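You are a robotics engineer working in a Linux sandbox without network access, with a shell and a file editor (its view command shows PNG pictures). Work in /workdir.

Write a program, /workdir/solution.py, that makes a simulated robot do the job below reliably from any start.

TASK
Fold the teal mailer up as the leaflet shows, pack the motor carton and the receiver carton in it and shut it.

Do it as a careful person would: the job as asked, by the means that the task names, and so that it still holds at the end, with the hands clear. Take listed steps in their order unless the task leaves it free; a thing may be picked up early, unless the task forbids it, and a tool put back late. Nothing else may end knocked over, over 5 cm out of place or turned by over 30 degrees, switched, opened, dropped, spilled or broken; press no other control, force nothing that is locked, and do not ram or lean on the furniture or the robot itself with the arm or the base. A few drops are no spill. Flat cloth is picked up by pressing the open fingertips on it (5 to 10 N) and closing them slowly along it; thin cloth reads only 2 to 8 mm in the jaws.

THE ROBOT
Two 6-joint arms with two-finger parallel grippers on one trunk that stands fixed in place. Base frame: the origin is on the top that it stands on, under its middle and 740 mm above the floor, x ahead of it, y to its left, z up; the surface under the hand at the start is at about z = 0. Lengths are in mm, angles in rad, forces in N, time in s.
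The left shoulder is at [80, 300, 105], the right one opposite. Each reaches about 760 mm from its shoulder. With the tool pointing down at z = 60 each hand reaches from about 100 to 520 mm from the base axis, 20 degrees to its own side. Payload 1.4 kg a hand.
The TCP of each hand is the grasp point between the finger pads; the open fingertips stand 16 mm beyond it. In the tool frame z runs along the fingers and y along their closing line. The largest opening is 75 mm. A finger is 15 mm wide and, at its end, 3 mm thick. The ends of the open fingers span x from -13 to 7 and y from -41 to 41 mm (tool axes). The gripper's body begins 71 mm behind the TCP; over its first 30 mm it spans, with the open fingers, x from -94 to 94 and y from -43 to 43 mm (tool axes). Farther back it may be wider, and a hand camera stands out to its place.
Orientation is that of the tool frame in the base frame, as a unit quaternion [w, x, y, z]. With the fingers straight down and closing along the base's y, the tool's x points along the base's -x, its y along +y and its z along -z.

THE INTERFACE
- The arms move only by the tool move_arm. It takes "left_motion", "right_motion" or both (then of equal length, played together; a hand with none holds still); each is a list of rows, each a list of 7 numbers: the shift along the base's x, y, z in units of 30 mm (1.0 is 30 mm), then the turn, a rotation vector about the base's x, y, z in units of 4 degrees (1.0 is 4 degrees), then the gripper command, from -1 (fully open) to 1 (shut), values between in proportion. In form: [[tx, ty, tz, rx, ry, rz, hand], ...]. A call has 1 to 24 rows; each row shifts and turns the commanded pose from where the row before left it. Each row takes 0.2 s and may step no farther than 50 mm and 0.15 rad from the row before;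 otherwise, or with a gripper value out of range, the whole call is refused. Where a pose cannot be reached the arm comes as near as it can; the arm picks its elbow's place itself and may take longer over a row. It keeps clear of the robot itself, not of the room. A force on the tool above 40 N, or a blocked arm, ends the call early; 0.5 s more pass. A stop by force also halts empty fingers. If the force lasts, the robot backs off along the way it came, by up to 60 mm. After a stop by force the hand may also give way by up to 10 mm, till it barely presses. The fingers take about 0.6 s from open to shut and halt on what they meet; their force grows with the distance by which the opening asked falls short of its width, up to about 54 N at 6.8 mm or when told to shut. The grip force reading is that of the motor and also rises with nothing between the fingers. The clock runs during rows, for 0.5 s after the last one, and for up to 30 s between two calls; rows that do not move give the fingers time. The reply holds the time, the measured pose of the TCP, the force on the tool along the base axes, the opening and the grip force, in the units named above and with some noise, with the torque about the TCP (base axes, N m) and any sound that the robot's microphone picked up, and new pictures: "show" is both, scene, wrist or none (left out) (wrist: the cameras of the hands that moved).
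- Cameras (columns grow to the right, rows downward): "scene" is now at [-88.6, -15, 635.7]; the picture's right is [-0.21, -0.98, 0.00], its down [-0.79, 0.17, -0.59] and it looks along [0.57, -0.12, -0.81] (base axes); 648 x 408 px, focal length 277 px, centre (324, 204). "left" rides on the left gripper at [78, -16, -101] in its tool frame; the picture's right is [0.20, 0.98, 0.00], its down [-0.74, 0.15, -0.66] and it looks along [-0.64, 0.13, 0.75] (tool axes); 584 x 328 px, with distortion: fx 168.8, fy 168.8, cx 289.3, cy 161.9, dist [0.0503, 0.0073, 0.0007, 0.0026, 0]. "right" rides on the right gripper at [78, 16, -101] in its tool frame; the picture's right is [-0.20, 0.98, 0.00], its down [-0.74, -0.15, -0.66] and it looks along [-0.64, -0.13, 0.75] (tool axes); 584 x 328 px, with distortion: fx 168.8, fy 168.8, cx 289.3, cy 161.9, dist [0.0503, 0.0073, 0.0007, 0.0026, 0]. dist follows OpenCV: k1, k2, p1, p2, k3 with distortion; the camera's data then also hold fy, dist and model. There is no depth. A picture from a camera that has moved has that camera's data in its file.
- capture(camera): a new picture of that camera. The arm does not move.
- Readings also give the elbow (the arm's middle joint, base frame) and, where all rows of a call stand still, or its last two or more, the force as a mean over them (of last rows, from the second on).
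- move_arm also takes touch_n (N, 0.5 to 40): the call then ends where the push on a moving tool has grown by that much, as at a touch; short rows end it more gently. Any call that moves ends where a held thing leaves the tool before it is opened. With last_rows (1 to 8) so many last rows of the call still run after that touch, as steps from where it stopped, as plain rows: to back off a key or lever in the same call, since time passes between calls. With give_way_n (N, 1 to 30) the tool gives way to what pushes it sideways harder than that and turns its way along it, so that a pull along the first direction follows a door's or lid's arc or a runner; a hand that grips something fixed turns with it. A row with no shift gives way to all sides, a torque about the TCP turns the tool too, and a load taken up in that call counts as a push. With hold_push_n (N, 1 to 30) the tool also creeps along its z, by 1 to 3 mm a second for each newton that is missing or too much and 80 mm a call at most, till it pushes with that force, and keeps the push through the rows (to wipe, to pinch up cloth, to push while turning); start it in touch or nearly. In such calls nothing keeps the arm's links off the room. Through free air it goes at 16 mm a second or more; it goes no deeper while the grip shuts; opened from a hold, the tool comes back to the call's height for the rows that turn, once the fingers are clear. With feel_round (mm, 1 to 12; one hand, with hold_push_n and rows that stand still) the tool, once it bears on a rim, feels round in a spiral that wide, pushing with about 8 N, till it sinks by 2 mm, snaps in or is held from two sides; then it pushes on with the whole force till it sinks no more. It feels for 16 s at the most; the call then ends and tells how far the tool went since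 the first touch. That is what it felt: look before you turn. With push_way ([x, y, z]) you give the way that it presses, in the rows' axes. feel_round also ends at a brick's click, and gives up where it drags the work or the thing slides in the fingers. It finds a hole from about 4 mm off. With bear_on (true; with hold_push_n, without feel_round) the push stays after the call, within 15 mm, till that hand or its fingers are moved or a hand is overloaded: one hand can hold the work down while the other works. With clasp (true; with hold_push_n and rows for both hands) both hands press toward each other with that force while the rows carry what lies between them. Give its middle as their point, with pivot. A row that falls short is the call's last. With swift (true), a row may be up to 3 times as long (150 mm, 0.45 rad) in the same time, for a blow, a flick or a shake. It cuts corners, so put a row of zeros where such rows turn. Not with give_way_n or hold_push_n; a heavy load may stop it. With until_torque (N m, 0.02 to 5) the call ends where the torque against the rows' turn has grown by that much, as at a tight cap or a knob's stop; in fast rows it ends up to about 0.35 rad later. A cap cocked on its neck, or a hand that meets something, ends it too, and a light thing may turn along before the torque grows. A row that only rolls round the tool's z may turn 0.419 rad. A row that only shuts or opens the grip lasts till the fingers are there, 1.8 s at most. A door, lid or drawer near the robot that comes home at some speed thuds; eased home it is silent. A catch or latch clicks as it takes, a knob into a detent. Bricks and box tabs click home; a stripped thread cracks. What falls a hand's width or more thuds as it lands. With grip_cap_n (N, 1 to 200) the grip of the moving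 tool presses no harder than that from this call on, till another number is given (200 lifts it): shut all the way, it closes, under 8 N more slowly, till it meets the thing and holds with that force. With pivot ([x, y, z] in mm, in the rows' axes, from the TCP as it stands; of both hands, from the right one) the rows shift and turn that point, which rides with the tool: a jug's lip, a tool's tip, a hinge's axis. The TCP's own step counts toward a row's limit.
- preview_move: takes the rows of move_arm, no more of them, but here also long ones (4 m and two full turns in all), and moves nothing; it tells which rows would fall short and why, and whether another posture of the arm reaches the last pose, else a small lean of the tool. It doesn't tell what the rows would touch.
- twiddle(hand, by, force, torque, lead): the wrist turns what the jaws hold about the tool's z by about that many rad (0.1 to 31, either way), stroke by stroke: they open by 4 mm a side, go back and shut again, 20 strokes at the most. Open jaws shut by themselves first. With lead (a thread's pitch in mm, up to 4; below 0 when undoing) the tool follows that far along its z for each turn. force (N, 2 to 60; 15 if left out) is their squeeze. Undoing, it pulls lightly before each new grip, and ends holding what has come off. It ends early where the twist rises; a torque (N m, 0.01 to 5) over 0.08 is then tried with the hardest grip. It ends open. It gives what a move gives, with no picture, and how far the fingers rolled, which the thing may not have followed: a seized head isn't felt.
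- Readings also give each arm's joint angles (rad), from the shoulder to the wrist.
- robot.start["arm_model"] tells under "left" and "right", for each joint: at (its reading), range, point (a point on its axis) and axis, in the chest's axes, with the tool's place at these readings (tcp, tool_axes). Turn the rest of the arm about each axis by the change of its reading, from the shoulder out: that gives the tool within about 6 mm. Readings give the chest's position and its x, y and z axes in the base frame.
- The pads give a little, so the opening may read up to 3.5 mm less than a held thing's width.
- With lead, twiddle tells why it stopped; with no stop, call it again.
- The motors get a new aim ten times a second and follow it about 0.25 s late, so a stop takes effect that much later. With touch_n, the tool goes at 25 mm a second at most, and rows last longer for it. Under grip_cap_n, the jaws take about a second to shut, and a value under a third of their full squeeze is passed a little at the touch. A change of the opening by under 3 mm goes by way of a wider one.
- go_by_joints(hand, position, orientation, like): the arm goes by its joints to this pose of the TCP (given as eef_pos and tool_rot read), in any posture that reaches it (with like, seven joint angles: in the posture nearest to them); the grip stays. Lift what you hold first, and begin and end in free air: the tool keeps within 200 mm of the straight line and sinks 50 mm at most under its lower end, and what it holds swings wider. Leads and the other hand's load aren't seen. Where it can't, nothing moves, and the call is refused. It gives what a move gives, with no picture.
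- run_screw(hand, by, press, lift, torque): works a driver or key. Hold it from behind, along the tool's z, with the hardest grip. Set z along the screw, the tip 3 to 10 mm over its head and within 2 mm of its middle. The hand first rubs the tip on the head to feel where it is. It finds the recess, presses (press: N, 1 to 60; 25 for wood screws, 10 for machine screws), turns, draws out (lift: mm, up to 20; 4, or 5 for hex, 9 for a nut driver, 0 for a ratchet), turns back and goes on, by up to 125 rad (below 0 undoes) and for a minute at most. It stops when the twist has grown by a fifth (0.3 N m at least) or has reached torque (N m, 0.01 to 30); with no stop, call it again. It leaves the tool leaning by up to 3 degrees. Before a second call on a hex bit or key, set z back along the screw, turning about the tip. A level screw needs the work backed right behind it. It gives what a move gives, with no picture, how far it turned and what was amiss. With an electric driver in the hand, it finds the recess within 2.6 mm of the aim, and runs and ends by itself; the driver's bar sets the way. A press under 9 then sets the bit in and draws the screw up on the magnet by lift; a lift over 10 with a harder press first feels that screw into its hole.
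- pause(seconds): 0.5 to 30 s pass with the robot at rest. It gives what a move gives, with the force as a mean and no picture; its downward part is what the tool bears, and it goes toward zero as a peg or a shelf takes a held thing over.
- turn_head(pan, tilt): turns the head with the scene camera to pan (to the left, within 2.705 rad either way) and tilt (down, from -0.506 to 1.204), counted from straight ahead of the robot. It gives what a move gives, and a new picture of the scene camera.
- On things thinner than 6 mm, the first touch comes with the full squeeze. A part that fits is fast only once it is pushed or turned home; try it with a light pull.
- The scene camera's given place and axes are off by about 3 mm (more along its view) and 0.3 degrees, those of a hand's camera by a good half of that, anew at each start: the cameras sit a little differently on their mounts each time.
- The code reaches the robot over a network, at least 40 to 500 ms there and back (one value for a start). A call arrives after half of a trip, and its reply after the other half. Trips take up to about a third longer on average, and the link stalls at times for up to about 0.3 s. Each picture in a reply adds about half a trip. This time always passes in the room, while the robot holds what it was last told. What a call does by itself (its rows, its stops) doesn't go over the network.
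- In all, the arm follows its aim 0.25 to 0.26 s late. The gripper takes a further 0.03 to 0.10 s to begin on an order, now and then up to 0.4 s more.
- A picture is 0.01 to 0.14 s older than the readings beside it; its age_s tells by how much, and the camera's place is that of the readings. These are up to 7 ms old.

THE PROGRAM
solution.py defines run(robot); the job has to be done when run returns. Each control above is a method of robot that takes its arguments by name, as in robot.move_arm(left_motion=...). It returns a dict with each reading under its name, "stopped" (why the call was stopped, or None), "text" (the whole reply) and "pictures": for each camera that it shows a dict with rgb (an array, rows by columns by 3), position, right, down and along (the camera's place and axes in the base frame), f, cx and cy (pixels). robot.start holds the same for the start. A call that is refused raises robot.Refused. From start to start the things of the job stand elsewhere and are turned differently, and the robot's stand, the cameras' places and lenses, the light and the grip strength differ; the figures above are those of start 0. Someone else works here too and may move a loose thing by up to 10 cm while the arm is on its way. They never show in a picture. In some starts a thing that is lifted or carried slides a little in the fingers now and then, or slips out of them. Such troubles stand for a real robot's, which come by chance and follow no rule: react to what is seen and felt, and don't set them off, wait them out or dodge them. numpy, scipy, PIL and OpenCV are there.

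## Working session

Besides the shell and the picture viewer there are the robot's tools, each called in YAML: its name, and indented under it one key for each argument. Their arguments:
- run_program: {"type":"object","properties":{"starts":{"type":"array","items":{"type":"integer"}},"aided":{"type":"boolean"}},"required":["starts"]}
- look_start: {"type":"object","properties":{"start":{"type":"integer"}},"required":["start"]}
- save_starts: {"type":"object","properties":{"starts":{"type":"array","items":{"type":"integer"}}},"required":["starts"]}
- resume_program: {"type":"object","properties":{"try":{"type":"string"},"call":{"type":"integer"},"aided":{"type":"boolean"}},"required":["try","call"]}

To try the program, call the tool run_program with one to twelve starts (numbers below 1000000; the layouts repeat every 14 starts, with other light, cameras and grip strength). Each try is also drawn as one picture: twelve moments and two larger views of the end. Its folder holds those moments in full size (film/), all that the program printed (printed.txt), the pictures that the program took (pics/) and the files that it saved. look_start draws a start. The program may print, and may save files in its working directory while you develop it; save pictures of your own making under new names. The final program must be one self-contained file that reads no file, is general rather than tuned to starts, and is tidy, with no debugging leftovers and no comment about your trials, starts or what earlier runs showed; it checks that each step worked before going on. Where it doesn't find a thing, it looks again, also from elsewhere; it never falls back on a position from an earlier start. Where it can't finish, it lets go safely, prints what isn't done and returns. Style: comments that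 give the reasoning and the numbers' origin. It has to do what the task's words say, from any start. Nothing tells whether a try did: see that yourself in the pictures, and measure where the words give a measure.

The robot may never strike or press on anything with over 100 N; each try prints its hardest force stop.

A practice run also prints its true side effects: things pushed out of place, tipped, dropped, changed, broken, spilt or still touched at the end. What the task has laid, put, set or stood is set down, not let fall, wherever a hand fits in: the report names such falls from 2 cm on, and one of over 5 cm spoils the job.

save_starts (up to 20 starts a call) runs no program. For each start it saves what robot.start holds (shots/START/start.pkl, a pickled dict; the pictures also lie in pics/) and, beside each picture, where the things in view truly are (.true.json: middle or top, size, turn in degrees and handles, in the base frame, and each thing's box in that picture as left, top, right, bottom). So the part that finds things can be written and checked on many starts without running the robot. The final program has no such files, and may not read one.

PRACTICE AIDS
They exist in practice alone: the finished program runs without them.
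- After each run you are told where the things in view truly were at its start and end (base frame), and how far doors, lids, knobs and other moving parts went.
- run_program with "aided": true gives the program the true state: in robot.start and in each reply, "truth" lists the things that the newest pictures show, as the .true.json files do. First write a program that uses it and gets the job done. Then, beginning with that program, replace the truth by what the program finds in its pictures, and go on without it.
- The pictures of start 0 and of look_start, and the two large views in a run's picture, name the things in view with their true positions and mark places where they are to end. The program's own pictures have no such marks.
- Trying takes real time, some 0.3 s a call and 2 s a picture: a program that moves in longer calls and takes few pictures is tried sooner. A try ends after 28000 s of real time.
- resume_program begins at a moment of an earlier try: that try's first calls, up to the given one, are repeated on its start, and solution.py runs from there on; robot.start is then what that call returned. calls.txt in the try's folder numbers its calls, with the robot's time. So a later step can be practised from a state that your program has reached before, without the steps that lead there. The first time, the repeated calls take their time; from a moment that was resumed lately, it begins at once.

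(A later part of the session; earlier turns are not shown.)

```bash
cd /workdir; ls; ls src dev; wc -l src/*.py; cat src/f_fold.py
```

```text
__pycache__
dev
pics
runs
shots
solution.py
src
start0
tmp
dev:
b.sh
base.py
c1.py
c2.py
c3.py
clr.py
col.py
devkit.py
dry.py
e1.py
e2.py
e3.py
e4.py
fake.py
flat.py
j1.py
kin.py
kit.py
l.sh
m1.py
m2.py
m3.py
mk.sh
mont.py
n1.py
n2.py
n3.py
n4.py
ops.py
q1.py
rect.py
rs.py
sim.py
t.py
t1.py
v.sh
v1.py
v10.py
v11.py
v12.py
v13.py
v14.py
v15.py
v16.py
v2.py
v3.py
v4.py
v5.py
v6.py
v7.py
v8.py
v9.py
v9h.py
vkit.py
w1.py
x1.py

src:
a_core.py
b_sight.py
c_eyes.py
d_job.py
e_cartons.py
f_fold.py
g_run.py
  353 src/a_core.py
  359 src/b_sight.py
  115 src/c_eyes.py
  133 src/d_job.py
  130 src/e_cartons.py
  446 src/f_fold.py
   14 src/g_run.py
 1550 total


# --------------------------------------------------------------------------- folding

# A crease springs back to about 0.6 of the angle that it was bent to, so each is bent far past the
# angle at which it is to stay. The mailer's places keep its base on a bench that ends at x = 300.
QUARTER = (245, -40, 90)        # the front wall points at the right hand
STATION = {"left": (256, -44, -16), "right": (254, -18, 12)}      # for work on that side
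WING_STATION = {"left": (248, -35, 8), "right": (245, -18, -10)}
LID_STATION = (241, -11, 0)


def arc(r, angle, off=0):
    """Distance from the base's middle and height of a point r along the front or back wall, raised
    by the angle, and `off` to its outside."""
    return fold((49 + r, 0, CARD / 2 - off), back=angle)[[0, 2]]


def leaning(cam, toward, angle):
    """Tool axes for a hand whose top leans by the angle toward a bearing."""
    return turn_deg([-sind(toward), cosd(toward), 0], angle) @ attitude(cam)


def side_on(tilt):
    """Tool axes for a hand that comes at the flat lid from the side, with a finger on either face,
    and points toward the hinge by the tilt."""
    z, x = np.array([-sind(tilt), -cosd(tilt), 0]), np.array([-cosd(tilt), sind(tilt), 0])
    return np.column_stack([x, np.cross(z, x), z])


def moved(way, shift):
    return Way(way.tip + shift, way.R, way.width, (0, 0, 0))


class Folder(Packer):
    def is_at(self, place, distance=15, angle=8):
        off = self.eyes.place() - place
        return np.hypot(*off[:2]) < distance and abs(wrap(off[2])) < angle

    def press(self, h, f, spot, pose, force, height=70):
        """Holds the card down on the bench with the shut fingertips."""
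        at = lambda z, force=0: f.way((*spot, z), pose, 0, (0, 0, -force))
        self.hands.go({h: [at(height), at(14)]}, step=25)
        self.hands.go({h: [at(4), at(4, force)]}, step=6, rest=1)

    def release(self, h, height=70):
        self.hands.go({h: [Way(force=(0, 0, 0)), Way(self.hands.goal[h].tip * [1, 1, 0] + height * UP)]}, step=20)

    def stroke(self, goal):
        """Both hands press on the flat blank, 184 mm apart, and turn and shift it toward the goal.
        It follows about four fifths of their turn."""
        H, f, off = self.hands, self.frame("left"), goal - self.eyes.place()
        shift, wanted = np.r_[off[:2], 0] / max(1, abs(wrap(off[2])) / 45), np.clip(wrap(off[2]) / 0.8, -70, 70)

        def spot(h, k):
            bearing = 90 * SIGN[h] + spin * (k - 0.5)
            return f.point((10, 0, 0)) + k * shift + [ahead + 92 * cosd(bearing), 92 * sind(bearing), 0]

        def at(h, k, z, force=0, pull=0):
            way = Frame(spot(h, k), h).way((0, 0, z), (cam[h], 16, 0), 0, (0, 0, -force))
            way.force += pull * unit(spot(h, k + 0.01) - spot(h, k) + [1e-9, 0, 0])
            return way

        def on_card(h):
            u, v, _ = f.local(spot(h, 0))
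            return abs(u) < 98 and abs(v) < 108 or 0 < u < 240 and abs(v) < 60

        # Near the post and the arms' columns the hands press further forward and turn it less.
        options = []
        for spin in (wanted, wanted / 2, 0):
            for ahead in (0, 25, 50, 75):
                rooms = {h: [] for h in HANDS}
                for bearing in (180, 160, 200):
                    cam = dict.fromkeys(HANDS, bearing)
                    for h in HANDS:
                        rooms[h].append((min(45, self.room(h, [at(h, k, 4) for k in (0, 1)])), -abs(bearing - 180), bearing))
                if all(map(on_card, HANDS)):
                    options.append((min(max(rooms[h])[0] for h in HANDS) + 0.2 * abs(spin) - 0.02 * ahead,
                                    spin, ahead, [max(rooms[h])[2] for h in HANDS]))
        _, spin, ahead, bearings = max(options)
        cam = dict(zip(HANDS, bearings))
        H.go({h: [moved(at(h, 0, 45), [35, 0, 0]), at(h, 0, 25)] for h in HANDS})
        H.go({h: [at(h, 0, 8), at(h, 0, 4, 7)] for h in HANDS}, step=12, rest=1)
        H.go({h: [at(h, k, 4, 7, 3.5) for k in np.linspace(0, 1, 7)[1:]] for h in HANDS}, step=6, rest=1)
        H.go({h: [at(h, 1, 4), at(h, 1, 30)] for h in HANDS}, step=15, rest=1)
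        self.look({"yaw": self.eyes["yaw"] + 0.8 * spin}, ())

    def flick(self):
        """No finger gets under a panel that lies flat. A fingertip pushes on the front wall's cut
        edge with 14 N, so that it does not slip, and lifts it with the 3 N that the crease takes."""
        H, f, edge = self.hands, self.frame("right", -90), 109.5
        at = lambda v, z, force=(0, 0, 0): f.way((20, v + 1, z), (180, 0, 0), 0, force)

        def lifted(a):
            lift = 3.1 * min(1, a / 18)
            return at(*arc(60.5, a, 1.5), (0, -14 * cosd(a) - lift * sind(a), -14 * sind(a) + lift * cosd(a)))

        H.go({"right": [at(edge + 14, 60), at(edge + 12, 8)]}, step=25)
        H.go({"right": [at(edge + 10, 0, (0, 0, -4)), at(edge, 0, (0, -2, -4)), at(edge, 0, (0, -14, -4))]}, step=4, rest=1)
        H.go({"right": [lifted(a) for a in np.linspace(0, 34, 7)]}, step=3)
        H.go({"right": [lifted(20), at(*arc(60.5, 17, 1.5), (0, -3, 0)), at(edge + 15, 25)]}, step=10)
        H.go({"right": f.way((22, 135, 30), (180, 55, 0), 0)}, step=20, rest=1)
        self.look(hands=["right"])

    def front_wall(self, attempt):
        """The left hand holds the base down; the right one gets under the wall and lays it over."""
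        H = self.hands
        self.until("turning the blank", lambda: self.is_at(QUARTER), lambda n: self.stroke(QUARTER), 8)
        self.park()
        self.look()
        self.press("left", self.frame("left", -90), (0, 20), (180, 25, 0), 27)
        self.until("lifting the front wall's edge", lambda: self.eyes["front"] > 6, lambda n: self.flick())
        f = self.frame("right", -90)

        def at(a, off=3, force=0):
            v, z = arc(48, a, off)
            return f.way((22, v, max(z, 3.5)), (180, np.interp(a, [30, 100, 160], [55, 45, 25]), 0), 0,
                         force * np.array([0, -sind(a), cosd(a)]))

        low = lambda v, z, force: f.way((22, v, z), (180, 55, 0), 0, force)
        H.go({"right": [low(125, 25, (0, 0, 0)), low(120, 3.5, (0, 0, -1))]}, step=12, rest=1)
        H.go({"right": low(97, 3.5, (0, -3, -1))}, step=5, rest=1)
        H.go({"right": [at(a, force=3) for a in np.linspace(10, 120, 15)]}, step=10, rest=1)
        H.go({"right": [at(a, force=4.5) for a in np.linspace(125, 165, 8)]}, step=5, rest=2)
        H.go({"right": [at(a) for a in np.linspace(165, 60, 8)] + [moved(at(60, 20), 50 * UP)]}, step=20)
        self.release("left")
        self.park()
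        self.look({"front": 83})

    def swing(self, attempt):
        """Takes the blank by its upright front wall and turns it to HOME."""
        H, start, (u, z) = self.hands, self.eyes.place(), arc(35, self.eyes["front"])
        at = lambda place, up, width: Frame(place, "left").way((-u if width else -49, 25, z + up), (90, 0, 10), width)
        off = np.r_[(HOME - start)[:2], wrap(HOME[2] - start[2])]
        H.go({"left": [at(start, 60, 40), at(start, 0, 40)]}, step=20)
        H.go({"left": at(start, 0, 0)}, step=3, rest=3)
        H.go({"left": [at(start + k * off, 0, 0) for k in np.linspace(0, 1, 8)]}, step=15, rest=1)
        H.go({"left": Way(width=40)}, rest=3)
        H.go({"left": at(HOME, 60, 40)})
        self.park()
        self.look(zip(("x", "y", "yaw"), HOME))

    def back_wall(self, attempt):
        """The lid overhangs the bench, so the right hand gets under it and lifts it with the back
        wall. The left hand holds the base, and moves out to the side wall before the lid gets to it."""
        H = self.hands
        self.until("turning the blank round", lambda: self.is_at(HOME, 20), self.swing)
        f, g = self.frame("right"), self.frame("left")

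        def under_lid(a):
            u, z = arc(173, a, np.interp(a, [0, 60, 90, 130], [30, 20, 8, 3]))
            pose = (180, np.interp(a, [0, 20, 90, 150], [64, 68, 55, 30]), np.interp(a, [80, 120], [0, -10]))
            return f.way((u, np.interp(a, [60, 90], [35, 42]), z), pose, 0)

        def on_wall(a, force=0, off=3):
            u, z = arc(46, a, off)
            return f.way((u, 35, z), (180, 35, -5), 0, force * np.array([-sind(a), 0, cosd(a)]))

        self.press("left", g, (-8, 55), (90, 0, 33), 18, 90)
        H.go({"right": [f.way((222, 130, 60), (180, 64, 5), 0), f.way((222, 105, -25), (180, 64, 0), 0),
                        f.way((222, 35, -38), (180, 64, 0), 0)]}, step=25)
        H.go({"right": [under_lid(a) for a in np.linspace(0, 76, 10)]}, step=25, rest=1)
        H.go({"right": [under_lid(a) for a in np.linspace(76, 32, 6)]}, step=25)
        self.release("left", 40)
        H.go({"left": g.way((0, 137, 50), (180, 28, 0), 0)})
        self.press("left", g, (0, 137), (180, 28, 0), 20, 40)
        H.go({"right": [under_lid(a) for a in np.linspace(32, 130, 13)]}, step=25, rest=1)
        # The last of the way is pressed on the wall itself, or the lid's crease would give instead.
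        H.go({"right": [on_wall(130, 2, 6), on_wall(140, 4)]}, step=15, rest=1)
        H.go({"right": [on_wall(150, 6), on_wall(162, 12)]}, step=6, rest=1)
        H.go({"right": [on_wall(a) for a in np.linspace(150, 85, 6)]
              + [on_wall(85, 0, 15), moved(on_wall(85, 0, 15), f.axes @ [20, 130, 20])]}, step=20)
        self.release("left")
        self.park()
        self.look({"back": 83})

    def on_front(self, f, a, width, up=0, force=0):
        """A hand that comes from its side and has the front wall, at the angle a, between its fingers."""
        return f.way(fold((-88, 54, CARD / 2), front=a) + [-0.2 * up, 0, up], (90, a - 90, 27 - up / 8), width, (0, 0, -force))

    def hold_front(self, h, place, upright=90):
        """Takes the mailer by its front wall, moves it to a place and holds it down there."""
        if self.holding and self.holding[0] == h:
            return
        self.let_go()
        H, f, a = self.hands, self.frame(h), self.eyes["front"]
        H.go({h: [self.on_front(f, min(a, upright), 36, up) for up in (60, 0)]}, step=25)
        H.go({h: self.on_front(f, a, 0)}, rest=2)
        if H.width(h) > 8:
            raise Setback("the front wall is not in the grip")
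        f = Frame(place, h)
        H.go({h: [self.on_front(f, upright, 0), self.on_front(f, upright, 0, force=10)]}, step=15, rest=1)
        self.holding = h, f, upright
        self.look({**dict(zip(("x", "y", "yaw"), place)), "front": upright})
        if not self.is_at(place, 20, 10):
            raise Setback("the mailer has not come along")

    def let_go(self, look=True):
        if self.holding:
            (h, f, a), self.holding = self.holding, None
            self.hands.go({h: [Way(force=(0, 0, 0)), Way(width=36), Way(width=36), self.on_front(f, a, 36, 60)]}, step=25)
            self.park(h)
            if look:
                self.look()

    def back_ear(self, h):
        """Two sweeps of the fingertip: one from behind the wall, and one from the side that takes
        the ear nearly flat onto the wall."""
        self.hold_front(OTHER[h], STATION[h])
        H, f, back = self.hands, self.frame(h), min(self.eyes["back"], 83)

        def at(a, R, force=0):
            # The push on the ear also turns the wall: forward at first, then backward.
            angles = dict(back_ear=a, back=back + force * np.interp(a, [0, 90, 150], [3, 0, -8]))
            return f.way(fold((71, 113.7, -4), **angles), R, 0, spin(**angles) @ [0, 0, force])

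        R = leaning(195, 104, 56)
        H.go({h: [moved(at(-35, R), f.axes @ [0, 50, 40]), at(-35, R)]}, step=25)
        H.go({h: [at(a, R, 1.7 * (a > 0)) for a in np.linspace(-20, 112, 9)]
              + [at(50, R), moved(at(40, R), f.axes @ [0, 60, 30])]}, step=14)
        R = leaning(80, 116, 48)
        H.go({h: [moved(at(28, R), f.axes @ shift) for shift in ([-20, 75, 35], [-12, 28, 8])]}, step=25)
        H.go({h: [at(a, R, 1.7 * (a > 45)) for a in np.linspace(28, 172, 13)]}, step=12, rest=1)
        H.go({h: [at(a, R) for a in np.linspace(157, 80, 5)] + [moved(at(80, R), f.axes @ [-10, 45, 15])]}, step=20, rest=1)
        self.look({f"{h} back ear": 90})

    def front_ear(self, h):
        self.hold_front(OTHER[h], STATION[h])
        H, f = self.hands, self.frame(h)

        def at(a, force=0):
            angles = dict(front_ear=a, front=self.eyes["front"])
            return f.way(fold((-82, 112.7, -4), **angles), leaning(92, 84, 46), 0, spin(**angles) @ [0, 0, force])

        H.go({h: [moved(at(0), f.axes @ [0, 45, 10]), moved(at(-50), f.axes @ [-5, 30, 10]), at(-50)]}, step=25)
        H.go({h: [at(a, 1.7 * (a > 0)) for a in np.linspace(-35, 158, 15)]}, step=12, rest=1)
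        # Only from behind the wall does an ear that still stands out show against the bench.
        H.go({h: [at(a) for a in np.linspace(143, 70, 6)]
              + [moved(at(70), f.axes @ shift) for shift in ([0, 60, 30], [80, 85, 40])]}, step=20, rest=1)
        self.look({f"{h} front ear": 90})
        self.park(h)

    def right_back_wall(self, h):
        """A back wall that leans back lifts its ears into the way of the side walls. A push behind
        the lid sets it up as far as the ears allow."""
        H, f, start = self.hands, self.frame(h), self.eyes["back"]

        def at(a, out=0):
            u, z = arc(112, a, 5)
            return f.way((u, 84 + out, z), (180, 62, 6), 0)

        H.go({h: [at(start, 90), at(start - 18, 80), at(start - 18)]}, step=25)
        H.go({h: [at(a) for a in np.linspace(start - 18, 100, 5)]}, step=12, rest=1)
        H.go({h: [at(72), at(70, 80), at(90, 100)]}, step=20)
        self.park(h)
        self.look()

    def side_wall(self, h):
        """Raises the outer wall, rolls the inner one over the ears and presses its tabs home."""
        self.hold_front(OTHER[h], STATION[h])
        if self.eyes["back"] < 79:
            self.right_back_wall(h)
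        H, f, (o, g, upright), u, pitch = self.hands, self.frame(h), self.holding, -3, 30
        # The holding hand tips the mailer by 8 degrees, which lifts this side off the bench.
        held, tipped, edge = self.on_front(g, upright, 0), turn_deg(g.axes[:, 0], 8 * SIGN[h]), g.point((0, 83, 0))
        low = lambda v, z: f.way((u, v, z), (180, 48, 0), 0)
        H.go({o: Way(edge + tipped @ (held.tip - edge) + 2 * UP, tipped @ held.R, 0, (0, 0, 0)), h: low(232, 40)}, step=25)
        H.go({h: [low(228, 7), low(194, 6)]}, step=14)

        def raised(a, force=0):
            return f.way(fold((u, 194, -4 - 17 * sind(max(42 - a, 0))), outer=a),
                         (180, np.interp(a, [15, 90], [48, 60]), np.interp(a, [10, 60], [0, pitch])), 0,
                         spin(outer=a) @ [0, 0, force])

        H.go({o: [held, self.on_front(g, upright, 0, force=12)], h: raised(14)}, step=12, rest=1)
        H.go({h: [raised(a, 1) for a in np.linspace(14, 94, 9)]}, step=18, rest=1)
        self.look({f"{h} outer": 90}, ())
        if self.eyes[f"{h} outer"] < 70:
            raise Setback(f"the {h} outer wall has not come up")
        f = self.frame(h)

        def rolled(a, width=None, load=1):
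            """One finger turns the inner wall by a, while the other backs the outer wall. The first
            slides away from the creases as it goes: under that pull the narrow top folds first."""
            inner, r = max(a - 90, min(a / 2, 7)), np.interp(a, [5, 60, 120, 155], [24, 30, 41, 48])
            tip = fold((u, 151 + r, -0.5), inner=inner, top=a - inner, outer=90)
            roll = np.interp(a, [30, 45, 70, 90, 120, 150, 170], [60, 56, 42, 33, 20, 7, 3])
            if width is None:
                width = min(OPEN, (85.5 - tip[1]) / cosd(roll)) if a > 45 else OPEN
            force = load * spin(top=a, outer=90) @ [0, 1.5, 120 / (r + 7)]
            return f.way(tip, (180, roll, pitch), width, np.minimum(force, 0), finger=(0, -1, 1))

        H.go({h: [rolled(5, width, 0) for width in np.linspace(0, OPEN, 11)]}, step=12)
        for angles in ((15, 30, 45), (60, 72), (84, 96), (108, 120), (130, 140), (150, 155)):
            H.go({h: [rolled(a) for a in angles]}, step=6, rest=1)
        self.seat(h, u, pitch)

    def seat(self, h, u, pitch):
        """The fingers pinch the double wall to its finished thickness, which brings the tabs over
        their slots, and pull it down until they click."""
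        H, f = self.hands, self.frame(h)
        at = lambda z, width, force=0: f.way((u, 80, z), (180, 3, pitch), width, (0, 0, -force))
        for width in (9.1, 8.7):
            H.go({h: at(20, width)}, step=3, rest=2)
            heard = H.reading["text"]
            H.go({h: [at(18, width, 6), at(8, width, 8)]}, step=2.5, rest=1)
            heard += H.reading["text"]
            H.go({h: Way(force=(0, 0, 0))}, rest=1)
            if "click" in heard:
                break
            H.go({h: [Way(width=15), at(24, 15)]}, step=8)
        v = f.local(H.tip(h))[1]
        H.go({h: [Way(width=30), Way(width=30), f.way((u - 15, v + 3, 80), (180, 6, pitch), 30)]}, step=20, rest=1)
        self.park(h)
        shut = {f"{h} {name}": 90 for name in ("outer", "top", "inner", "front ear", "back ear")}
        if "click" in heard:
            self.eyes.locked |= set(shut)
        self.look(shut)

    def fold_tray(self):
        eyes = self.eyes
        self.until("folding the front wall", lambda: eyes["front"] > 70, self.front_wall)
        self.until("folding the back wall", lambda: eyes["back"] > 70, self.back_wall)
        for h in ("right", "left"):
            self.until(f"folding the {h} back ear", lambda: eyes[f"{h} back ear"] > 65, lambda n: self.back_ear(h))
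            self.until(f"folding the {h} front ear", lambda: eyes[f"{h} front ear"] > 65, lambda n: self.front_ear(h))
        for h in ("left", "right"):
            self.until(f"folding the {h} side", lambda: f"{h} inner" in eyes.locked, lambda n: self.side_wall(h))
        self.let_go()

    def bring_to(self, place):
        def attempt(n):
            self.hold_front("left", place, 82)
            self.let_go()

        self.until("moving the tray", lambda: self.is_at(place, 18, 9), attempt)

    def tuck_flap(self, attempt):
        """The left hand pinches the lid below the crease. The right one twists the flap over, and
        then presses it further with one finger."""
        H, f, g = self.hands, self.frame("right"), self.frame("left")
        lid = dict(lid=self.eyes["lid"], back=self.eyes["back"])
        aside = lambda way, shift: moved(way, f.axes @ shift)

        def on_lid(width, out=0):
            return g.way(fold((158 + out * sind(24), 60 + out * cosd(24), CARD / 2), **lid), spin(**lid) @ side_on(24), width)

        def on_flap(a, width, out=0):
            return f.way(fold((237.5 + out * sind(55), 12 + out * cosd(55), CARD / 2), tuck=a, **lid),
                         spin(tuck=a, **lid) @ side_on(55), width)

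        def over_flap(a, out=0, force=2):
            off = 1.5 + 3 * max(cosd(a), 0)
            tip = (203.5 + 44 * cosd(a) + off * sind(a) + out, 12 + out, 1.5 + 44 * sind(a) - off * cosd(a))
            push = force * np.interp(a, [48, 88], [0, 1]) * np.array([-max(cosd(a), 0), 0, -sind(a)])
            return f.way(fold(tip, **lid), spin(**lid) @ side_on(55), 60, push, finger=(-1, 0, 0))

        H.go({"left": [on_lid(55, 90), on_lid(55)]}, step=25)
        H.go({"left": on_lid(0)}, rest=2)
        start = self.eyes["tuck"]
        H.go({"right": [aside(on_flap(start, 50), shift) for shift in ([0, 150, -50], [0, 90, -10], [0, 50, 0], [0, 0, 0])]}, step=25)
        H.go({"right": on_flap(start, 0)}, rest=2)
        H.go({"right": [on_flap(a, 0) for a in np.linspace(start, 94, 10)[1:]]}, step=20, rest=1)
        H.go({"right": [on_flap(a, 0) for a in np.linspace(94, 48, 5)[1:]] + [on_flap(48, 30)] * 2 + [on_flap(48, 30, 40)]}, step=20)
        H.go({"right": [over_flap(48, 25), over_flap(40)]}, step=20)
        H.go({"right": [over_flap(a) for a in np.linspace(48, 90, 6)]}, step=15, rest=1)
        H.go({"right": [over_flap(a) for a in np.linspace(90, 110 + 8 * attempt, 4)]}, step=8, rest=1)
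        H.go({"right": [over_flap(a, force=0) for a in np.linspace(95, 55, 4)]
              + [over_flap(55, 15, 0), aside(over_flap(55, 15, 0), [0, 90, 0])]}, step=15)
        H.go({"left": [on_lid(55)] * 3 + [on_lid(55, 90)]}, step=25)
        self.park()
        self.look({"tuck": 57})

    def wing(self, h, attempt):
        """One finger turns the wing in while the other backs the lid, and both pinch it nearly flat."""
        self.hold_front(OTHER[h], WING_STATION[h], 82)
        H, f, start = self.hands, self.frame(h), self.eyes["back"] + 0.4 * self.eyes["lid"] - 12

        def at(a, back=90, out=0, width=None):
            off = 1.5 + 3 * max(cosd(a), 0)
            depth, force = 40 * sind(a) - off * cosd(a), 0
            if width is None:
                width = 60 if a < 100 else min(60, depth + np.interp(a, [100, 130], [12, 1.5]))
                force = 2.4 * (back > 80)
            tip = (154, 71.4 + 40 * cosd(a) + off * sind(a) + out, 1.5 + depth + np.interp(a, [0, 30, 90, 130], [0, 8, 5, 0]))
            return f.way(fold(tip, back=back), spin(back=90) @ side_on(24), width,
                         (-force * max(cosd(a), 0), -force * sind(a), 0), finger=(-1, 0, 0))

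        H.go({h: [at(0, start, 60), at(0, start)]}, step=25)
        H.go({h: [at(0, back) for back in np.linspace(start, 90, 4)] + [at(a) for a in np.linspace(0, 100, 9)]}, step=12, rest=1)
        H.go({h: [at(a) for a in np.linspace(100, 165 + 4 * attempt, 8)]}, step=8, rest=2)
        H.go({h: [at(a, width=72) for a in np.linspace(145, 85, 4)] + [at(85, out=70, width=72)]}, step=15)
        self.park(h)
        self.look({f"{h} wing": 90})

    def shut(self, attempt):
        """One finger lies on the tuck flap and one behind the lid. The flap is kept bent far enough
        to pass inside the front wall while the lid comes down; then the lid is pressed home."""
        H, f, flap, back = self.hands, self.frame("right"), self.eyes["tuck"], self.eyes["back"]
        v, r, bent, lag, lift = 4, 38, 116, 20, 2
        normal = lambda a: np.array([-sind(a), 0, cosd(a)])

        def on_flap(a, lid=0, lean=0, behind=0, up=0, load=0.7):
            """The flap at a and the lid at `lid`; the hand leans forward by `lean`, and the rear
            finger stays `behind` the lid. The forces are those that the two creases take."""
            angles = dict(lid=lid, back=np.interp(a, [flap + 10, 95], [back, 91]))
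            tip = fold((203.5 + r, v, -1.5 * max(cosd(a + lid - lean), 0)), tuck=a, **angles)
            R, (along, _, across) = spin(back=90 + lean), spin(**angles).T
            width = (tip - fold((150, 0, 0), **angles)) @ across / (R[:, 2] @ across)
            lever = (tip - width * R[:, 2] - fold((110, v, 0), **angles)) @ along
            on_tuck = 160 * np.interp(a, [flap, bent], [0.15, 1]) / r
            on_lid = max(0, 170 * min(1, lid / 15) - on_tuck * (r + 93.5 * cosd(a))) / lever * (behind == 0)
            force = load * (on_lid * normal(lid + 90) + on_tuck * normal(lid + a + 90))
            return f.way(tip + (up + lift) * UP, R @ side_on(50), min(OPEN, width + behind), np.minimum(force, [0, 99, 99]),
                         finger=R[:, 2])

        reach = 93.5 - r * sind(bent - 90 + lag) / cosd(lag)

        def on_lid(lid, lean, width, force=3, up=0):
            return f.way(fold((110 + reach, v, 0), lid=lid, back=91) + (up + lift) * UP, spin(back=90 + lean) @ side_on(50),
                         width, (0, 0, -force), finger=(1, 0, 1))

        start = on_flap(flap, behind=18, up=30, load=0)
        H.go({"right": [moved(start, f.axes @ shift) for shift in ([0, 150, -30], [0, 90, 0], [0, 0, 0])]}, step=25)
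        H.go({"right": [on_flap(a, np.interp(a, [flap, 85], [0, 4]), np.interp(a, [70, 95], [0, 5 - lag]),
                                np.interp(a, [flap, 100], [18, 12])) for a in np.linspace(flap, 94, 6)]}, step=8, rest=1)
        H.go({"right": [on_flap(96, 5, 5 - lag, 5), on_flap(bent - 8, 7, 7 - lag)]}, step=4, rest=1)
        for a, lids, step in ((bent - 8, (10, 16, 22), 10), (bent - 8, (28, 33, 38), 10), (bent, (46, 50, 54), 8), (bent, (58, 63), 8)):
            H.go({"right": [on_flap(a, lid, lid - lag) for lid in lids]}, step=step, rest=1)
        H.go({"right": [on_lid(64, 33, 45), on_lid(64, 26, 50), on_lid(65, 20, 55), on_lid(67, 15, 60)]}, step=10, rest=1)
        H.go({"right": [on_lid(lid, 12, 60) for lid in (72, 78, 84, 90)] + [on_lid(90, 12, 60, 10)]}, step=5, rest=2)
        # The front finger then squeezes the front wall against the flap, which holds by friction.
        H.go({"right": [on_lid(90, 12, width, 10) for width in np.linspace(56, 95.5 - reach, 8)]}, step=5, rest=2)
        H.go({"right": [on_lid(90, 12, 32, 6), on_lid(90, 12, 36, 6), on_lid(90, 12, 36, 0), on_lid(90, 12, 36, 0, 30)]}, step=6)
        H.go({"right": on_lid(90, 0, 60, 0, 100)})
        self.park()
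        self.look({"lid": 90, "tuck": 90, "back": 90, "front": 90})

    def close_lid(self):
        eyes = self.eyes
        self.bring_to(LID_STATION)
        self.until("folding the tuck flap", lambda: eyes["tuck"] > 45, self.tuck_flap)
        for h in HANDS:
            self.until(f"folding the {h} wing", lambda: eyes[f"{h} wing"] > 80, lambda n: self.wing(h, n))
        self.let_go()
        self.until("shutting the lid", lambda: eyes["lid"] + eyes["back"] > 172, self.shut)
```

```bash
cd /workdir; cat src/a_core.py
```

```text
import copy
import re

import cv2
import numpy as np
from scipy.ndimage import map_coordinates
from scipy.spatial.distance import cdist
from scipy.spatial.transform import Rotation

HANDS = ("left", "right")
OTHER = {"left": "right", "right": "left"}
SIGN = {"left": 1, "right": -1}
UP = np.array([0.0, 0.0, 1.0])


class GiveUp(Exception):
    """A step could not be completed."""


class Setback(GiveUp):
    """One attempt at a step went wrong."""


# --------------------------------------------------------------------------- geometry

def unit(v):
    v = np.asarray(v, float)
    return v / np.linalg.norm(v)


def turn(v):
    """Rotation matrix of a rotation vector (rad)."""
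    x, y, z = v
    a = np.sqrt(x * x + y * y + z * z)
    K = np.array([[0, -z, y], [z, 0, -x], [-y, x, 0]], float)
    if a < 1e-9:
        return np.eye(3) + K
    return np.eye(3) + np.sin(a) / a * K + (1 - np.cos(a)) / a ** 2 * K @ K


def turn_deg(axis, angle):
    return turn(np.asarray(axis, float) * np.radians(angle))


def turn_between(A, B):
    """Rotation vector that takes the axes A to the axes B."""
    return Rotation.from_matrix(B @ A.T).as_rotvec()


def shift_between(a, b):
    """Shift and turn from one pose (place, axes) to another."""
    return np.r_[b[0] - a[0], turn_between(a[1], b[1])]


def orthonormal(M):
    U, _, V = np.linalg.svd(M)
    return U @ V


def sind(a):
    return np.sin(np.radians(a))


def cosd(a):
    return np.cos(np.radians(a))


def wrap(a):
    return (a + 180) % 360 - 180


def attitude(cam, roll=0, pitch=0):
    """Tool axes for a hand that points down.

    cam is the bearing of the hand's camera side (the tool's x, the straight side of the fingers).
    pitch leans the hand's top toward that side; roll then leans it toward the bearing cam - 90.
    The closing line stays in the upright plane square to cam.
    """
    down = np.diag([1.0, -1.0, -1.0])
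    return turn_deg(UP, cam) @ turn_deg([1, 0, 0], roll) @ turn_deg([0, 1, 0], pitch) @ down


class Way:
    """A way point: the place midway between the fingertips, the tool's axes, the opening, and the
    force that the tips are to press with. What is None stays as it was."""

    def __init__(self, tip=None, R=None, width=None, force=None):
        self.tip = None if tip is None else np.asarray(tip, float)
        self.R = R
        self.width = width
        self.force = None if force is None else np.asarray(force, float)

    def after(self, last):
        pick = lambda a, b: b if a is None else a
        return Way(pick(self.tip, last.tip), pick(self.R, last.R),
                   pick(self.width, last.width), pick(self.force, last.force))


# --------------------------------------------------------------------------- arms

TIP = 16.0                      # fingertips beyond the TCP
OPEN = 75.0
JOINTS = [0, 1, 3, 4, 5, 6]     # the third of the seven readings is a dummy
# Joint stiffness (N m/rad) and the lag that friction causes (rad), both from the difference
# between commanded and measured joint angles under known loads and in free motion.
STIFFNESS = np.array([80.0, 80.0, 80.0, 10.0, 10.0, 10.0])
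FRICTION_LAG = np.radians([0.25, 0.6, 0.65, 0.65, 0.5, 0.3])


class Arm:
    """One arm's kinematics, in terms of its joint readings."""

    def __init__(self, model, chest):
        self.at = np.array(model["at"])[JOINTS]
        self.limits = np.array(model["range"])[JOINTS]
        self.points = np.array(model["point"])[JOINTS] + chest
        self.axes = np.array([unit(a) for a in np.array(model["axis"])[JOINTS]])
        self.tcp = np.array(model["tcp"]) + chest
        self.R = orthonormal(np.array(model["tool_axes"]).T)
        self.usual = self.solve(np.array([280, 220 * np.sign(self.points[0, 1]), 50]), attitude(180), self.at)[0]
        self.usual_place = self.pose(self.usual)[0]

    def corrected(self, errors):
        """The arm as it truly is. The errors are six joint offsets (degrees), how far the TCP is off
        in a usual posture (mm), and the tilt of the whole arm about x and y (degrees)."""
        arm, tilt = copy.copy(self), turn(np.radians([*errors[9:], 0]))
        arm.at = self.at - np.radians(errors[:6])
        shift = self.usual_place + errors[6:9] - tilt @ arm.pose(self.usual)[0]
        arm.points, arm.tcp = self.points @ tilt.T + shift, tilt @ self.tcp + shift
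        arm.axes, arm.R = self.axes @ tilt.T, tilt @ self.R
        return arm

    def chain(self, q):
        """TCP, tool axes, and each joint's point and axis at the joint angles q."""
        R, t = np.eye(3), np.zeros(3)
        points, axes = np.empty((6, 3)), np.empty((6, 3))
        for i in range(6):
            points[i], axes[i] = R @ self.points[i] + t, R @ self.axes[i]
            R = R @ turn(self.axes[i] * (q[i] - self.at[i]))
            t = points[i] - R @ self.points[i]
        return R @ self.tcp + t, R @ self.R, points, axes

    def pose(self, q):
        return self.chain(q)[:2]

    def solve(self, p, R, q, margin=None):
        """Joint angles for a TCP pose, starting from q, and the error left (mm; 150 mm a rad).
        With a margin the readings stay that far within their limits; where a limit is in the way,
        the fingertips keep their place and the tool leans instead."""
        q = np.array(q, float)
        low, high = (-np.inf, np.inf) if margin is None else self.limits.T + [[margin], [-margin]]
        for _ in range(50):
            now, R_now, points, axes = self.chain(q)
            tip = now + TIP * R_now[:, 2]
            error = np.r_[p + TIP * R[:, 2] - tip, 150 * turn_between(R_now, R)]
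            J = np.vstack([np.cross(axes, tip - points).T, 150 * axes.T])
            step = np.linalg.solve(J.T @ J + 25 * np.eye(6), J.T @ error)
            blocked = ((q <= low) & (step < 0)) | ((q >= high) & (step > 0))
            if blocked.any():
                weight = np.array([1, 1, 1, 0.15, 0.15, 0.15])
                J = J * weight[:, None] * ~blocked
                step = np.linalg.solve(J.T @ J + 25 * np.eye(6), J.T @ (error * weight))
            if np.abs(step).max() < 5e-5:
                break
            q = np.clip(q + step * min(1, 0.4 / np.abs(step).max()), low, high)
        return q, np.linalg.norm(error)

    def levers(self, q):
        """Joint torque (N m) for each newton at the fingertips: 6 x 3."""
        p, R, points, axes = self.chain(q)
        return np.cross(axes, p + TIP * R[:, 2] - points) / 1000


class Hands:
    """Moves the fingertips along way points in true coordinates.

    The joints are soft, so each row's command is the wanted posture plus what friction and the
    wanted contact force will take away from it.
    """

    def __init__(self, robot):
        self.robot = robot
        self.reading = dict(robot.start)
        chest = np.array(self.reading["chest position"])
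        self.model = {h: Arm(robot.start["arm_model"][h], chest) for h in HANDS}   # as the controller has it
        self.arm = dict(self.model)                                                # as calibrated
        self.command = {h: self.read_pose(h) for h in HANDS}
        self.heading = {h: np.zeros(6) for h in HANDS}      # each joint's last direction, -1 to 1
        self.goal = {h: Way(self.tip(h), self.pose(h)[1], OPEN, np.zeros(3)) for h in HANDS}

    def correct(self, h, errors):
        """Takes on a calibration; the hand stays where it is."""
        self.arm[h] = self.model[h].corrected(errors)
        self.goal[h] = Way(self.tip(h), self.pose(h)[1], self.goal[h].width, np.zeros(3))

    def joints(self, h):
        return np.array(self.reading[h + "_joint angles"])[JOINTS]

    def read_pose(self, h):
        w, x, y, z = self.reading[h + "_tool_rot"]
        return np.array(self.reading[h + "_eef_pos"]), Rotation.from_quat([x, y, z, w]).as_matrix()

    def fine_joints(self, h):
        """The pose reading has more digits than the joint readings."""
        return self.model[h].solve(*self.read_pose(h), self.joints(h))[0]

    def pose(self, h):
        return self.arm[h].pose(self.fine_joints(h))

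    def tip(self, h):
        p, R = self.pose(h)
        return p + TIP * R[:, 2]

    def width(self, h):
        return self.reading[h + "_width"]

    def force(self, h):
        """The force that the fingertips exert, from how far the joints lag behind their command."""
        arm, q = self.arm[h], self.fine_joints(h)
        lag = self.model[h].solve(*self.command[h], q)[0] - q - self.heading[h] * FRICTION_LAG
        doubt = STIFFNESS * FRICTION_LAG
        return np.linalg.lstsq(arm.levers(q) / doubt[:, None], STIFFNESS * lag / doubt, rcond=None)[0]

    def take(self, reply):
        self.reading.update(reply)
        return reply

    def route(self, h, way, start=None):
        """Way points that swing round the arm's first axis to `way`. The hand turns the way round
        that its last joint allows, and swings wide enough for its camera to pass the arm's foot."""
        foot = self.arm[h].points[0] * [1, 1, 0]

        def polar(way):
            x, y, z = way.tip - foot
            bearing = np.degrees(np.arctan2(y, x))
            R = turn_deg(UP, -bearing) @ way.R
            lean = unit(np.cross(R[:, 2], UP) + [1e-9, 0, 0]) * np.arccos(np.clip(-R[2, 2], -1, 1))
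            back = -turn(-lean) @ R[:, 0]
            return np.array([bearing, np.hypot(x, y), z, np.degrees(np.arctan2(back[1], back[0])), *lean])

        first, last = polar(start or self.goal[h]), polar(way)
        wide = min(1, max(abs(last - first)[[0, 3]]) / 45)
        ways = []
        for k in np.linspace(0, 1, 9)[1:-1]:
            bearing, radius, z, twist, *lean = first + k * (last - first)
            radius += max(0, 245 - radius) * wide * min(1, 1.5 * np.sin(np.pi * k))
            about = turn_deg(UP, bearing)
            ways.append(Way(foot + about @ [radius, 0, z], about @ turn(lean) @ attitude(180 + twist), way.width))
        return ways + [way]

    def plan(self, h, ways, step):
        """Cuts the way into rows. Each is (commanded pose, goal, joint headings)."""
        arm, last, heading = self.arm[h], self.goal[h], self.heading[h]
        q = arm.solve(last.tip - TIP * last.R[:, 2], last.R, self.joints(h), 0.02)[0]
        rows = []
        for way in ways:
            way = way.after(last)
            spin = turn_between(last.R, way.R)
            count = int(np.ceil(max(1e-6, np.linalg.norm(way.tip - last.tip) / step,
                                    np.linalg.norm(spin) / min(0.115, 0.012 * step),
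                                    np.linalg.norm(way.force - last.force) / 4)))
            for k in np.arange(1, count + 1) / count:
                goal = Way(last.tip + k * (way.tip - last.tip), turn(k * spin) @ last.R, way.width,
                           last.force + k * (way.force - last.force))
                before = q
                q, miss = arm.solve(goal.tip - TIP * goal.R[:, 2], goal.R, q, 0.02)
                if miss > 1:
                    self.out_of_reach(h, goal, miss, q)
                heading = np.clip(heading + (q - before) / np.radians(0.05), -1, 1)
                aim = q + heading * FRICTION_LAG + arm.levers(q) @ goal.force / STIFFNESS
                aim = np.clip(aim, arm.limits[:, 0] + 0.003, arm.limits[:, 1] - 0.003)
                rows.append((self.model[h].pose(aim), goal, heading))
            last = way
        return rows

    def out_of_reach(self, h, goal, miss, q):
        pass

    def go(self, moves, step=35, rest=0, **options):
        """moves maps each hand to a way point or a list of them; step is mm a row (0.2 s)."""
        plans = {h: self.plan(h, w if isinstance(w, list) else [w], step) for h, w in moves.items()}
        rows = [{h: plan[min(i, len(plan) - 1)] for h, plan in plans.items()}
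                for i in range(max(map(len, plans.values())) + rest)]
        idle = {h: (self.command[h], self.goal[h], self.heading[h]) for h in HANDS if h not in moves}
        while rows:
            # A stop takes the pressure off a hand that only holds; it is put back with the next rows.
            restored = {h: row for h, row in idle.items() if self.command[h] is not row[0]}
            rows = self.split([{**restored, **row} for row in rows])
            rows = rows[self.send(rows[:24], options):]

    def split(self, rows):
        """The interface allows 50 mm and 0.15 rad a row; longer ones are cut up."""
        short, last = [], dict(self.command)
        for row in rows:
            steps = {h: shift_between(last[h], row[h][0]) for h in row}
            parts = int(np.ceil(max(max(np.linalg.norm(s[:3]) / 49, np.linalg.norm(s[3:]) / 0.147, 1e-6)
                                    for s in steps.values())))
            for k in np.arange(1, parts + 1) / parts:
                short.append({h: ((last[h][0] + k * s[:3], turn(k * s[3:]) @ last[h][1]), *row[h][1:])
                              for h, s in steps.items()})
            last.update({h: row[h][0] for h in row})
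        return short

    def send(self, rows, options):
        """Plays the rows in one call and tells how many of them ran."""
        motion = {}
        for h in rows[0]:
            poses = [self.command[h]] + [row[h][0] for row in rows]
            steps = [shift_between(a, b) for a, b in zip(poses, poses[1:])]
            motion[h + "_motion"] = [[*map(float, s[:3] / 30), *map(float, np.degrees(s[3:]) / 4),
                                      float(1 - 2 * row[h][1].width / OPEN)] for s, row in zip(steps, rows)]
        reply = self.take(self.robot.move_arm(**motion, **options))
        stopped = re.search(r"stopped in row (\d+)", reply["text"])
        done = int(stopped.group(1)) if stopped else len(rows)
        for h in rows[0]:
            self.command[h], self.goal[h], self.heading[h] = rows[done - 1][h]
        if stopped or any("out of reach" in key for key in reply):
            # A stop sets the commanded poses of both hands to the measured ones.
            self.command = {h: self.read_pose(h) for h in HANDS}
            # Card between open fingers counts as held, and losing touch with it as a slip.
            if "left the tool" in reply["text"]:
                return done - 1
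            for h in HANDS:
                self.heading[h] = np.zeros(6)
                self.goal[h] = Way(self.tip(h), self.pose(h)[1], self.goal[h].width, np.zeros(3))
            raise Setback(reply["stopped"] or "a pose was out of reach")
        return done


class Frame:
    """The mailer's frame as one hand sees it: origin under the middle of the base, u toward the
    lid, v toward that hand's own side, z up. Both hands can so share one description of a move."""

    def __init__(self, place, hand):
        self.origin = np.array([place[0], place[1], 0.0])
        self.yaw, self.sign = place[2], SIGN[hand]
        self.axes = turn_deg(UP, self.yaw) @ np.diag([1.0, self.sign, 1.0])

    def point(self, p):
        return self.origin + self.axes @ np.asarray(p, float)

    def local(self, p):
        return self.axes.T @ (p - self.origin)

    def way(self, p, pose, width, force=(0, 0, 0), finger=None):
        """pose is (cam, roll, pitch) or the tool's axes. With finger, p is the tip of the finger
        that lies toward that direction."""
        R = attitude(*pose) if len(np.shape(pose)) == 1 else pose
        R = self.axes @ R @ np.diag([1.0, self.sign, 1.0])
        tip = self.point(p)
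        if finger is not None:
            tip = tip - np.sign(R[:, 1] @ self.axes @ finger) * width / 2 * R[:, 1]
        return Way(tip, R, width, self.axes @ np.asarray(force, float))
```

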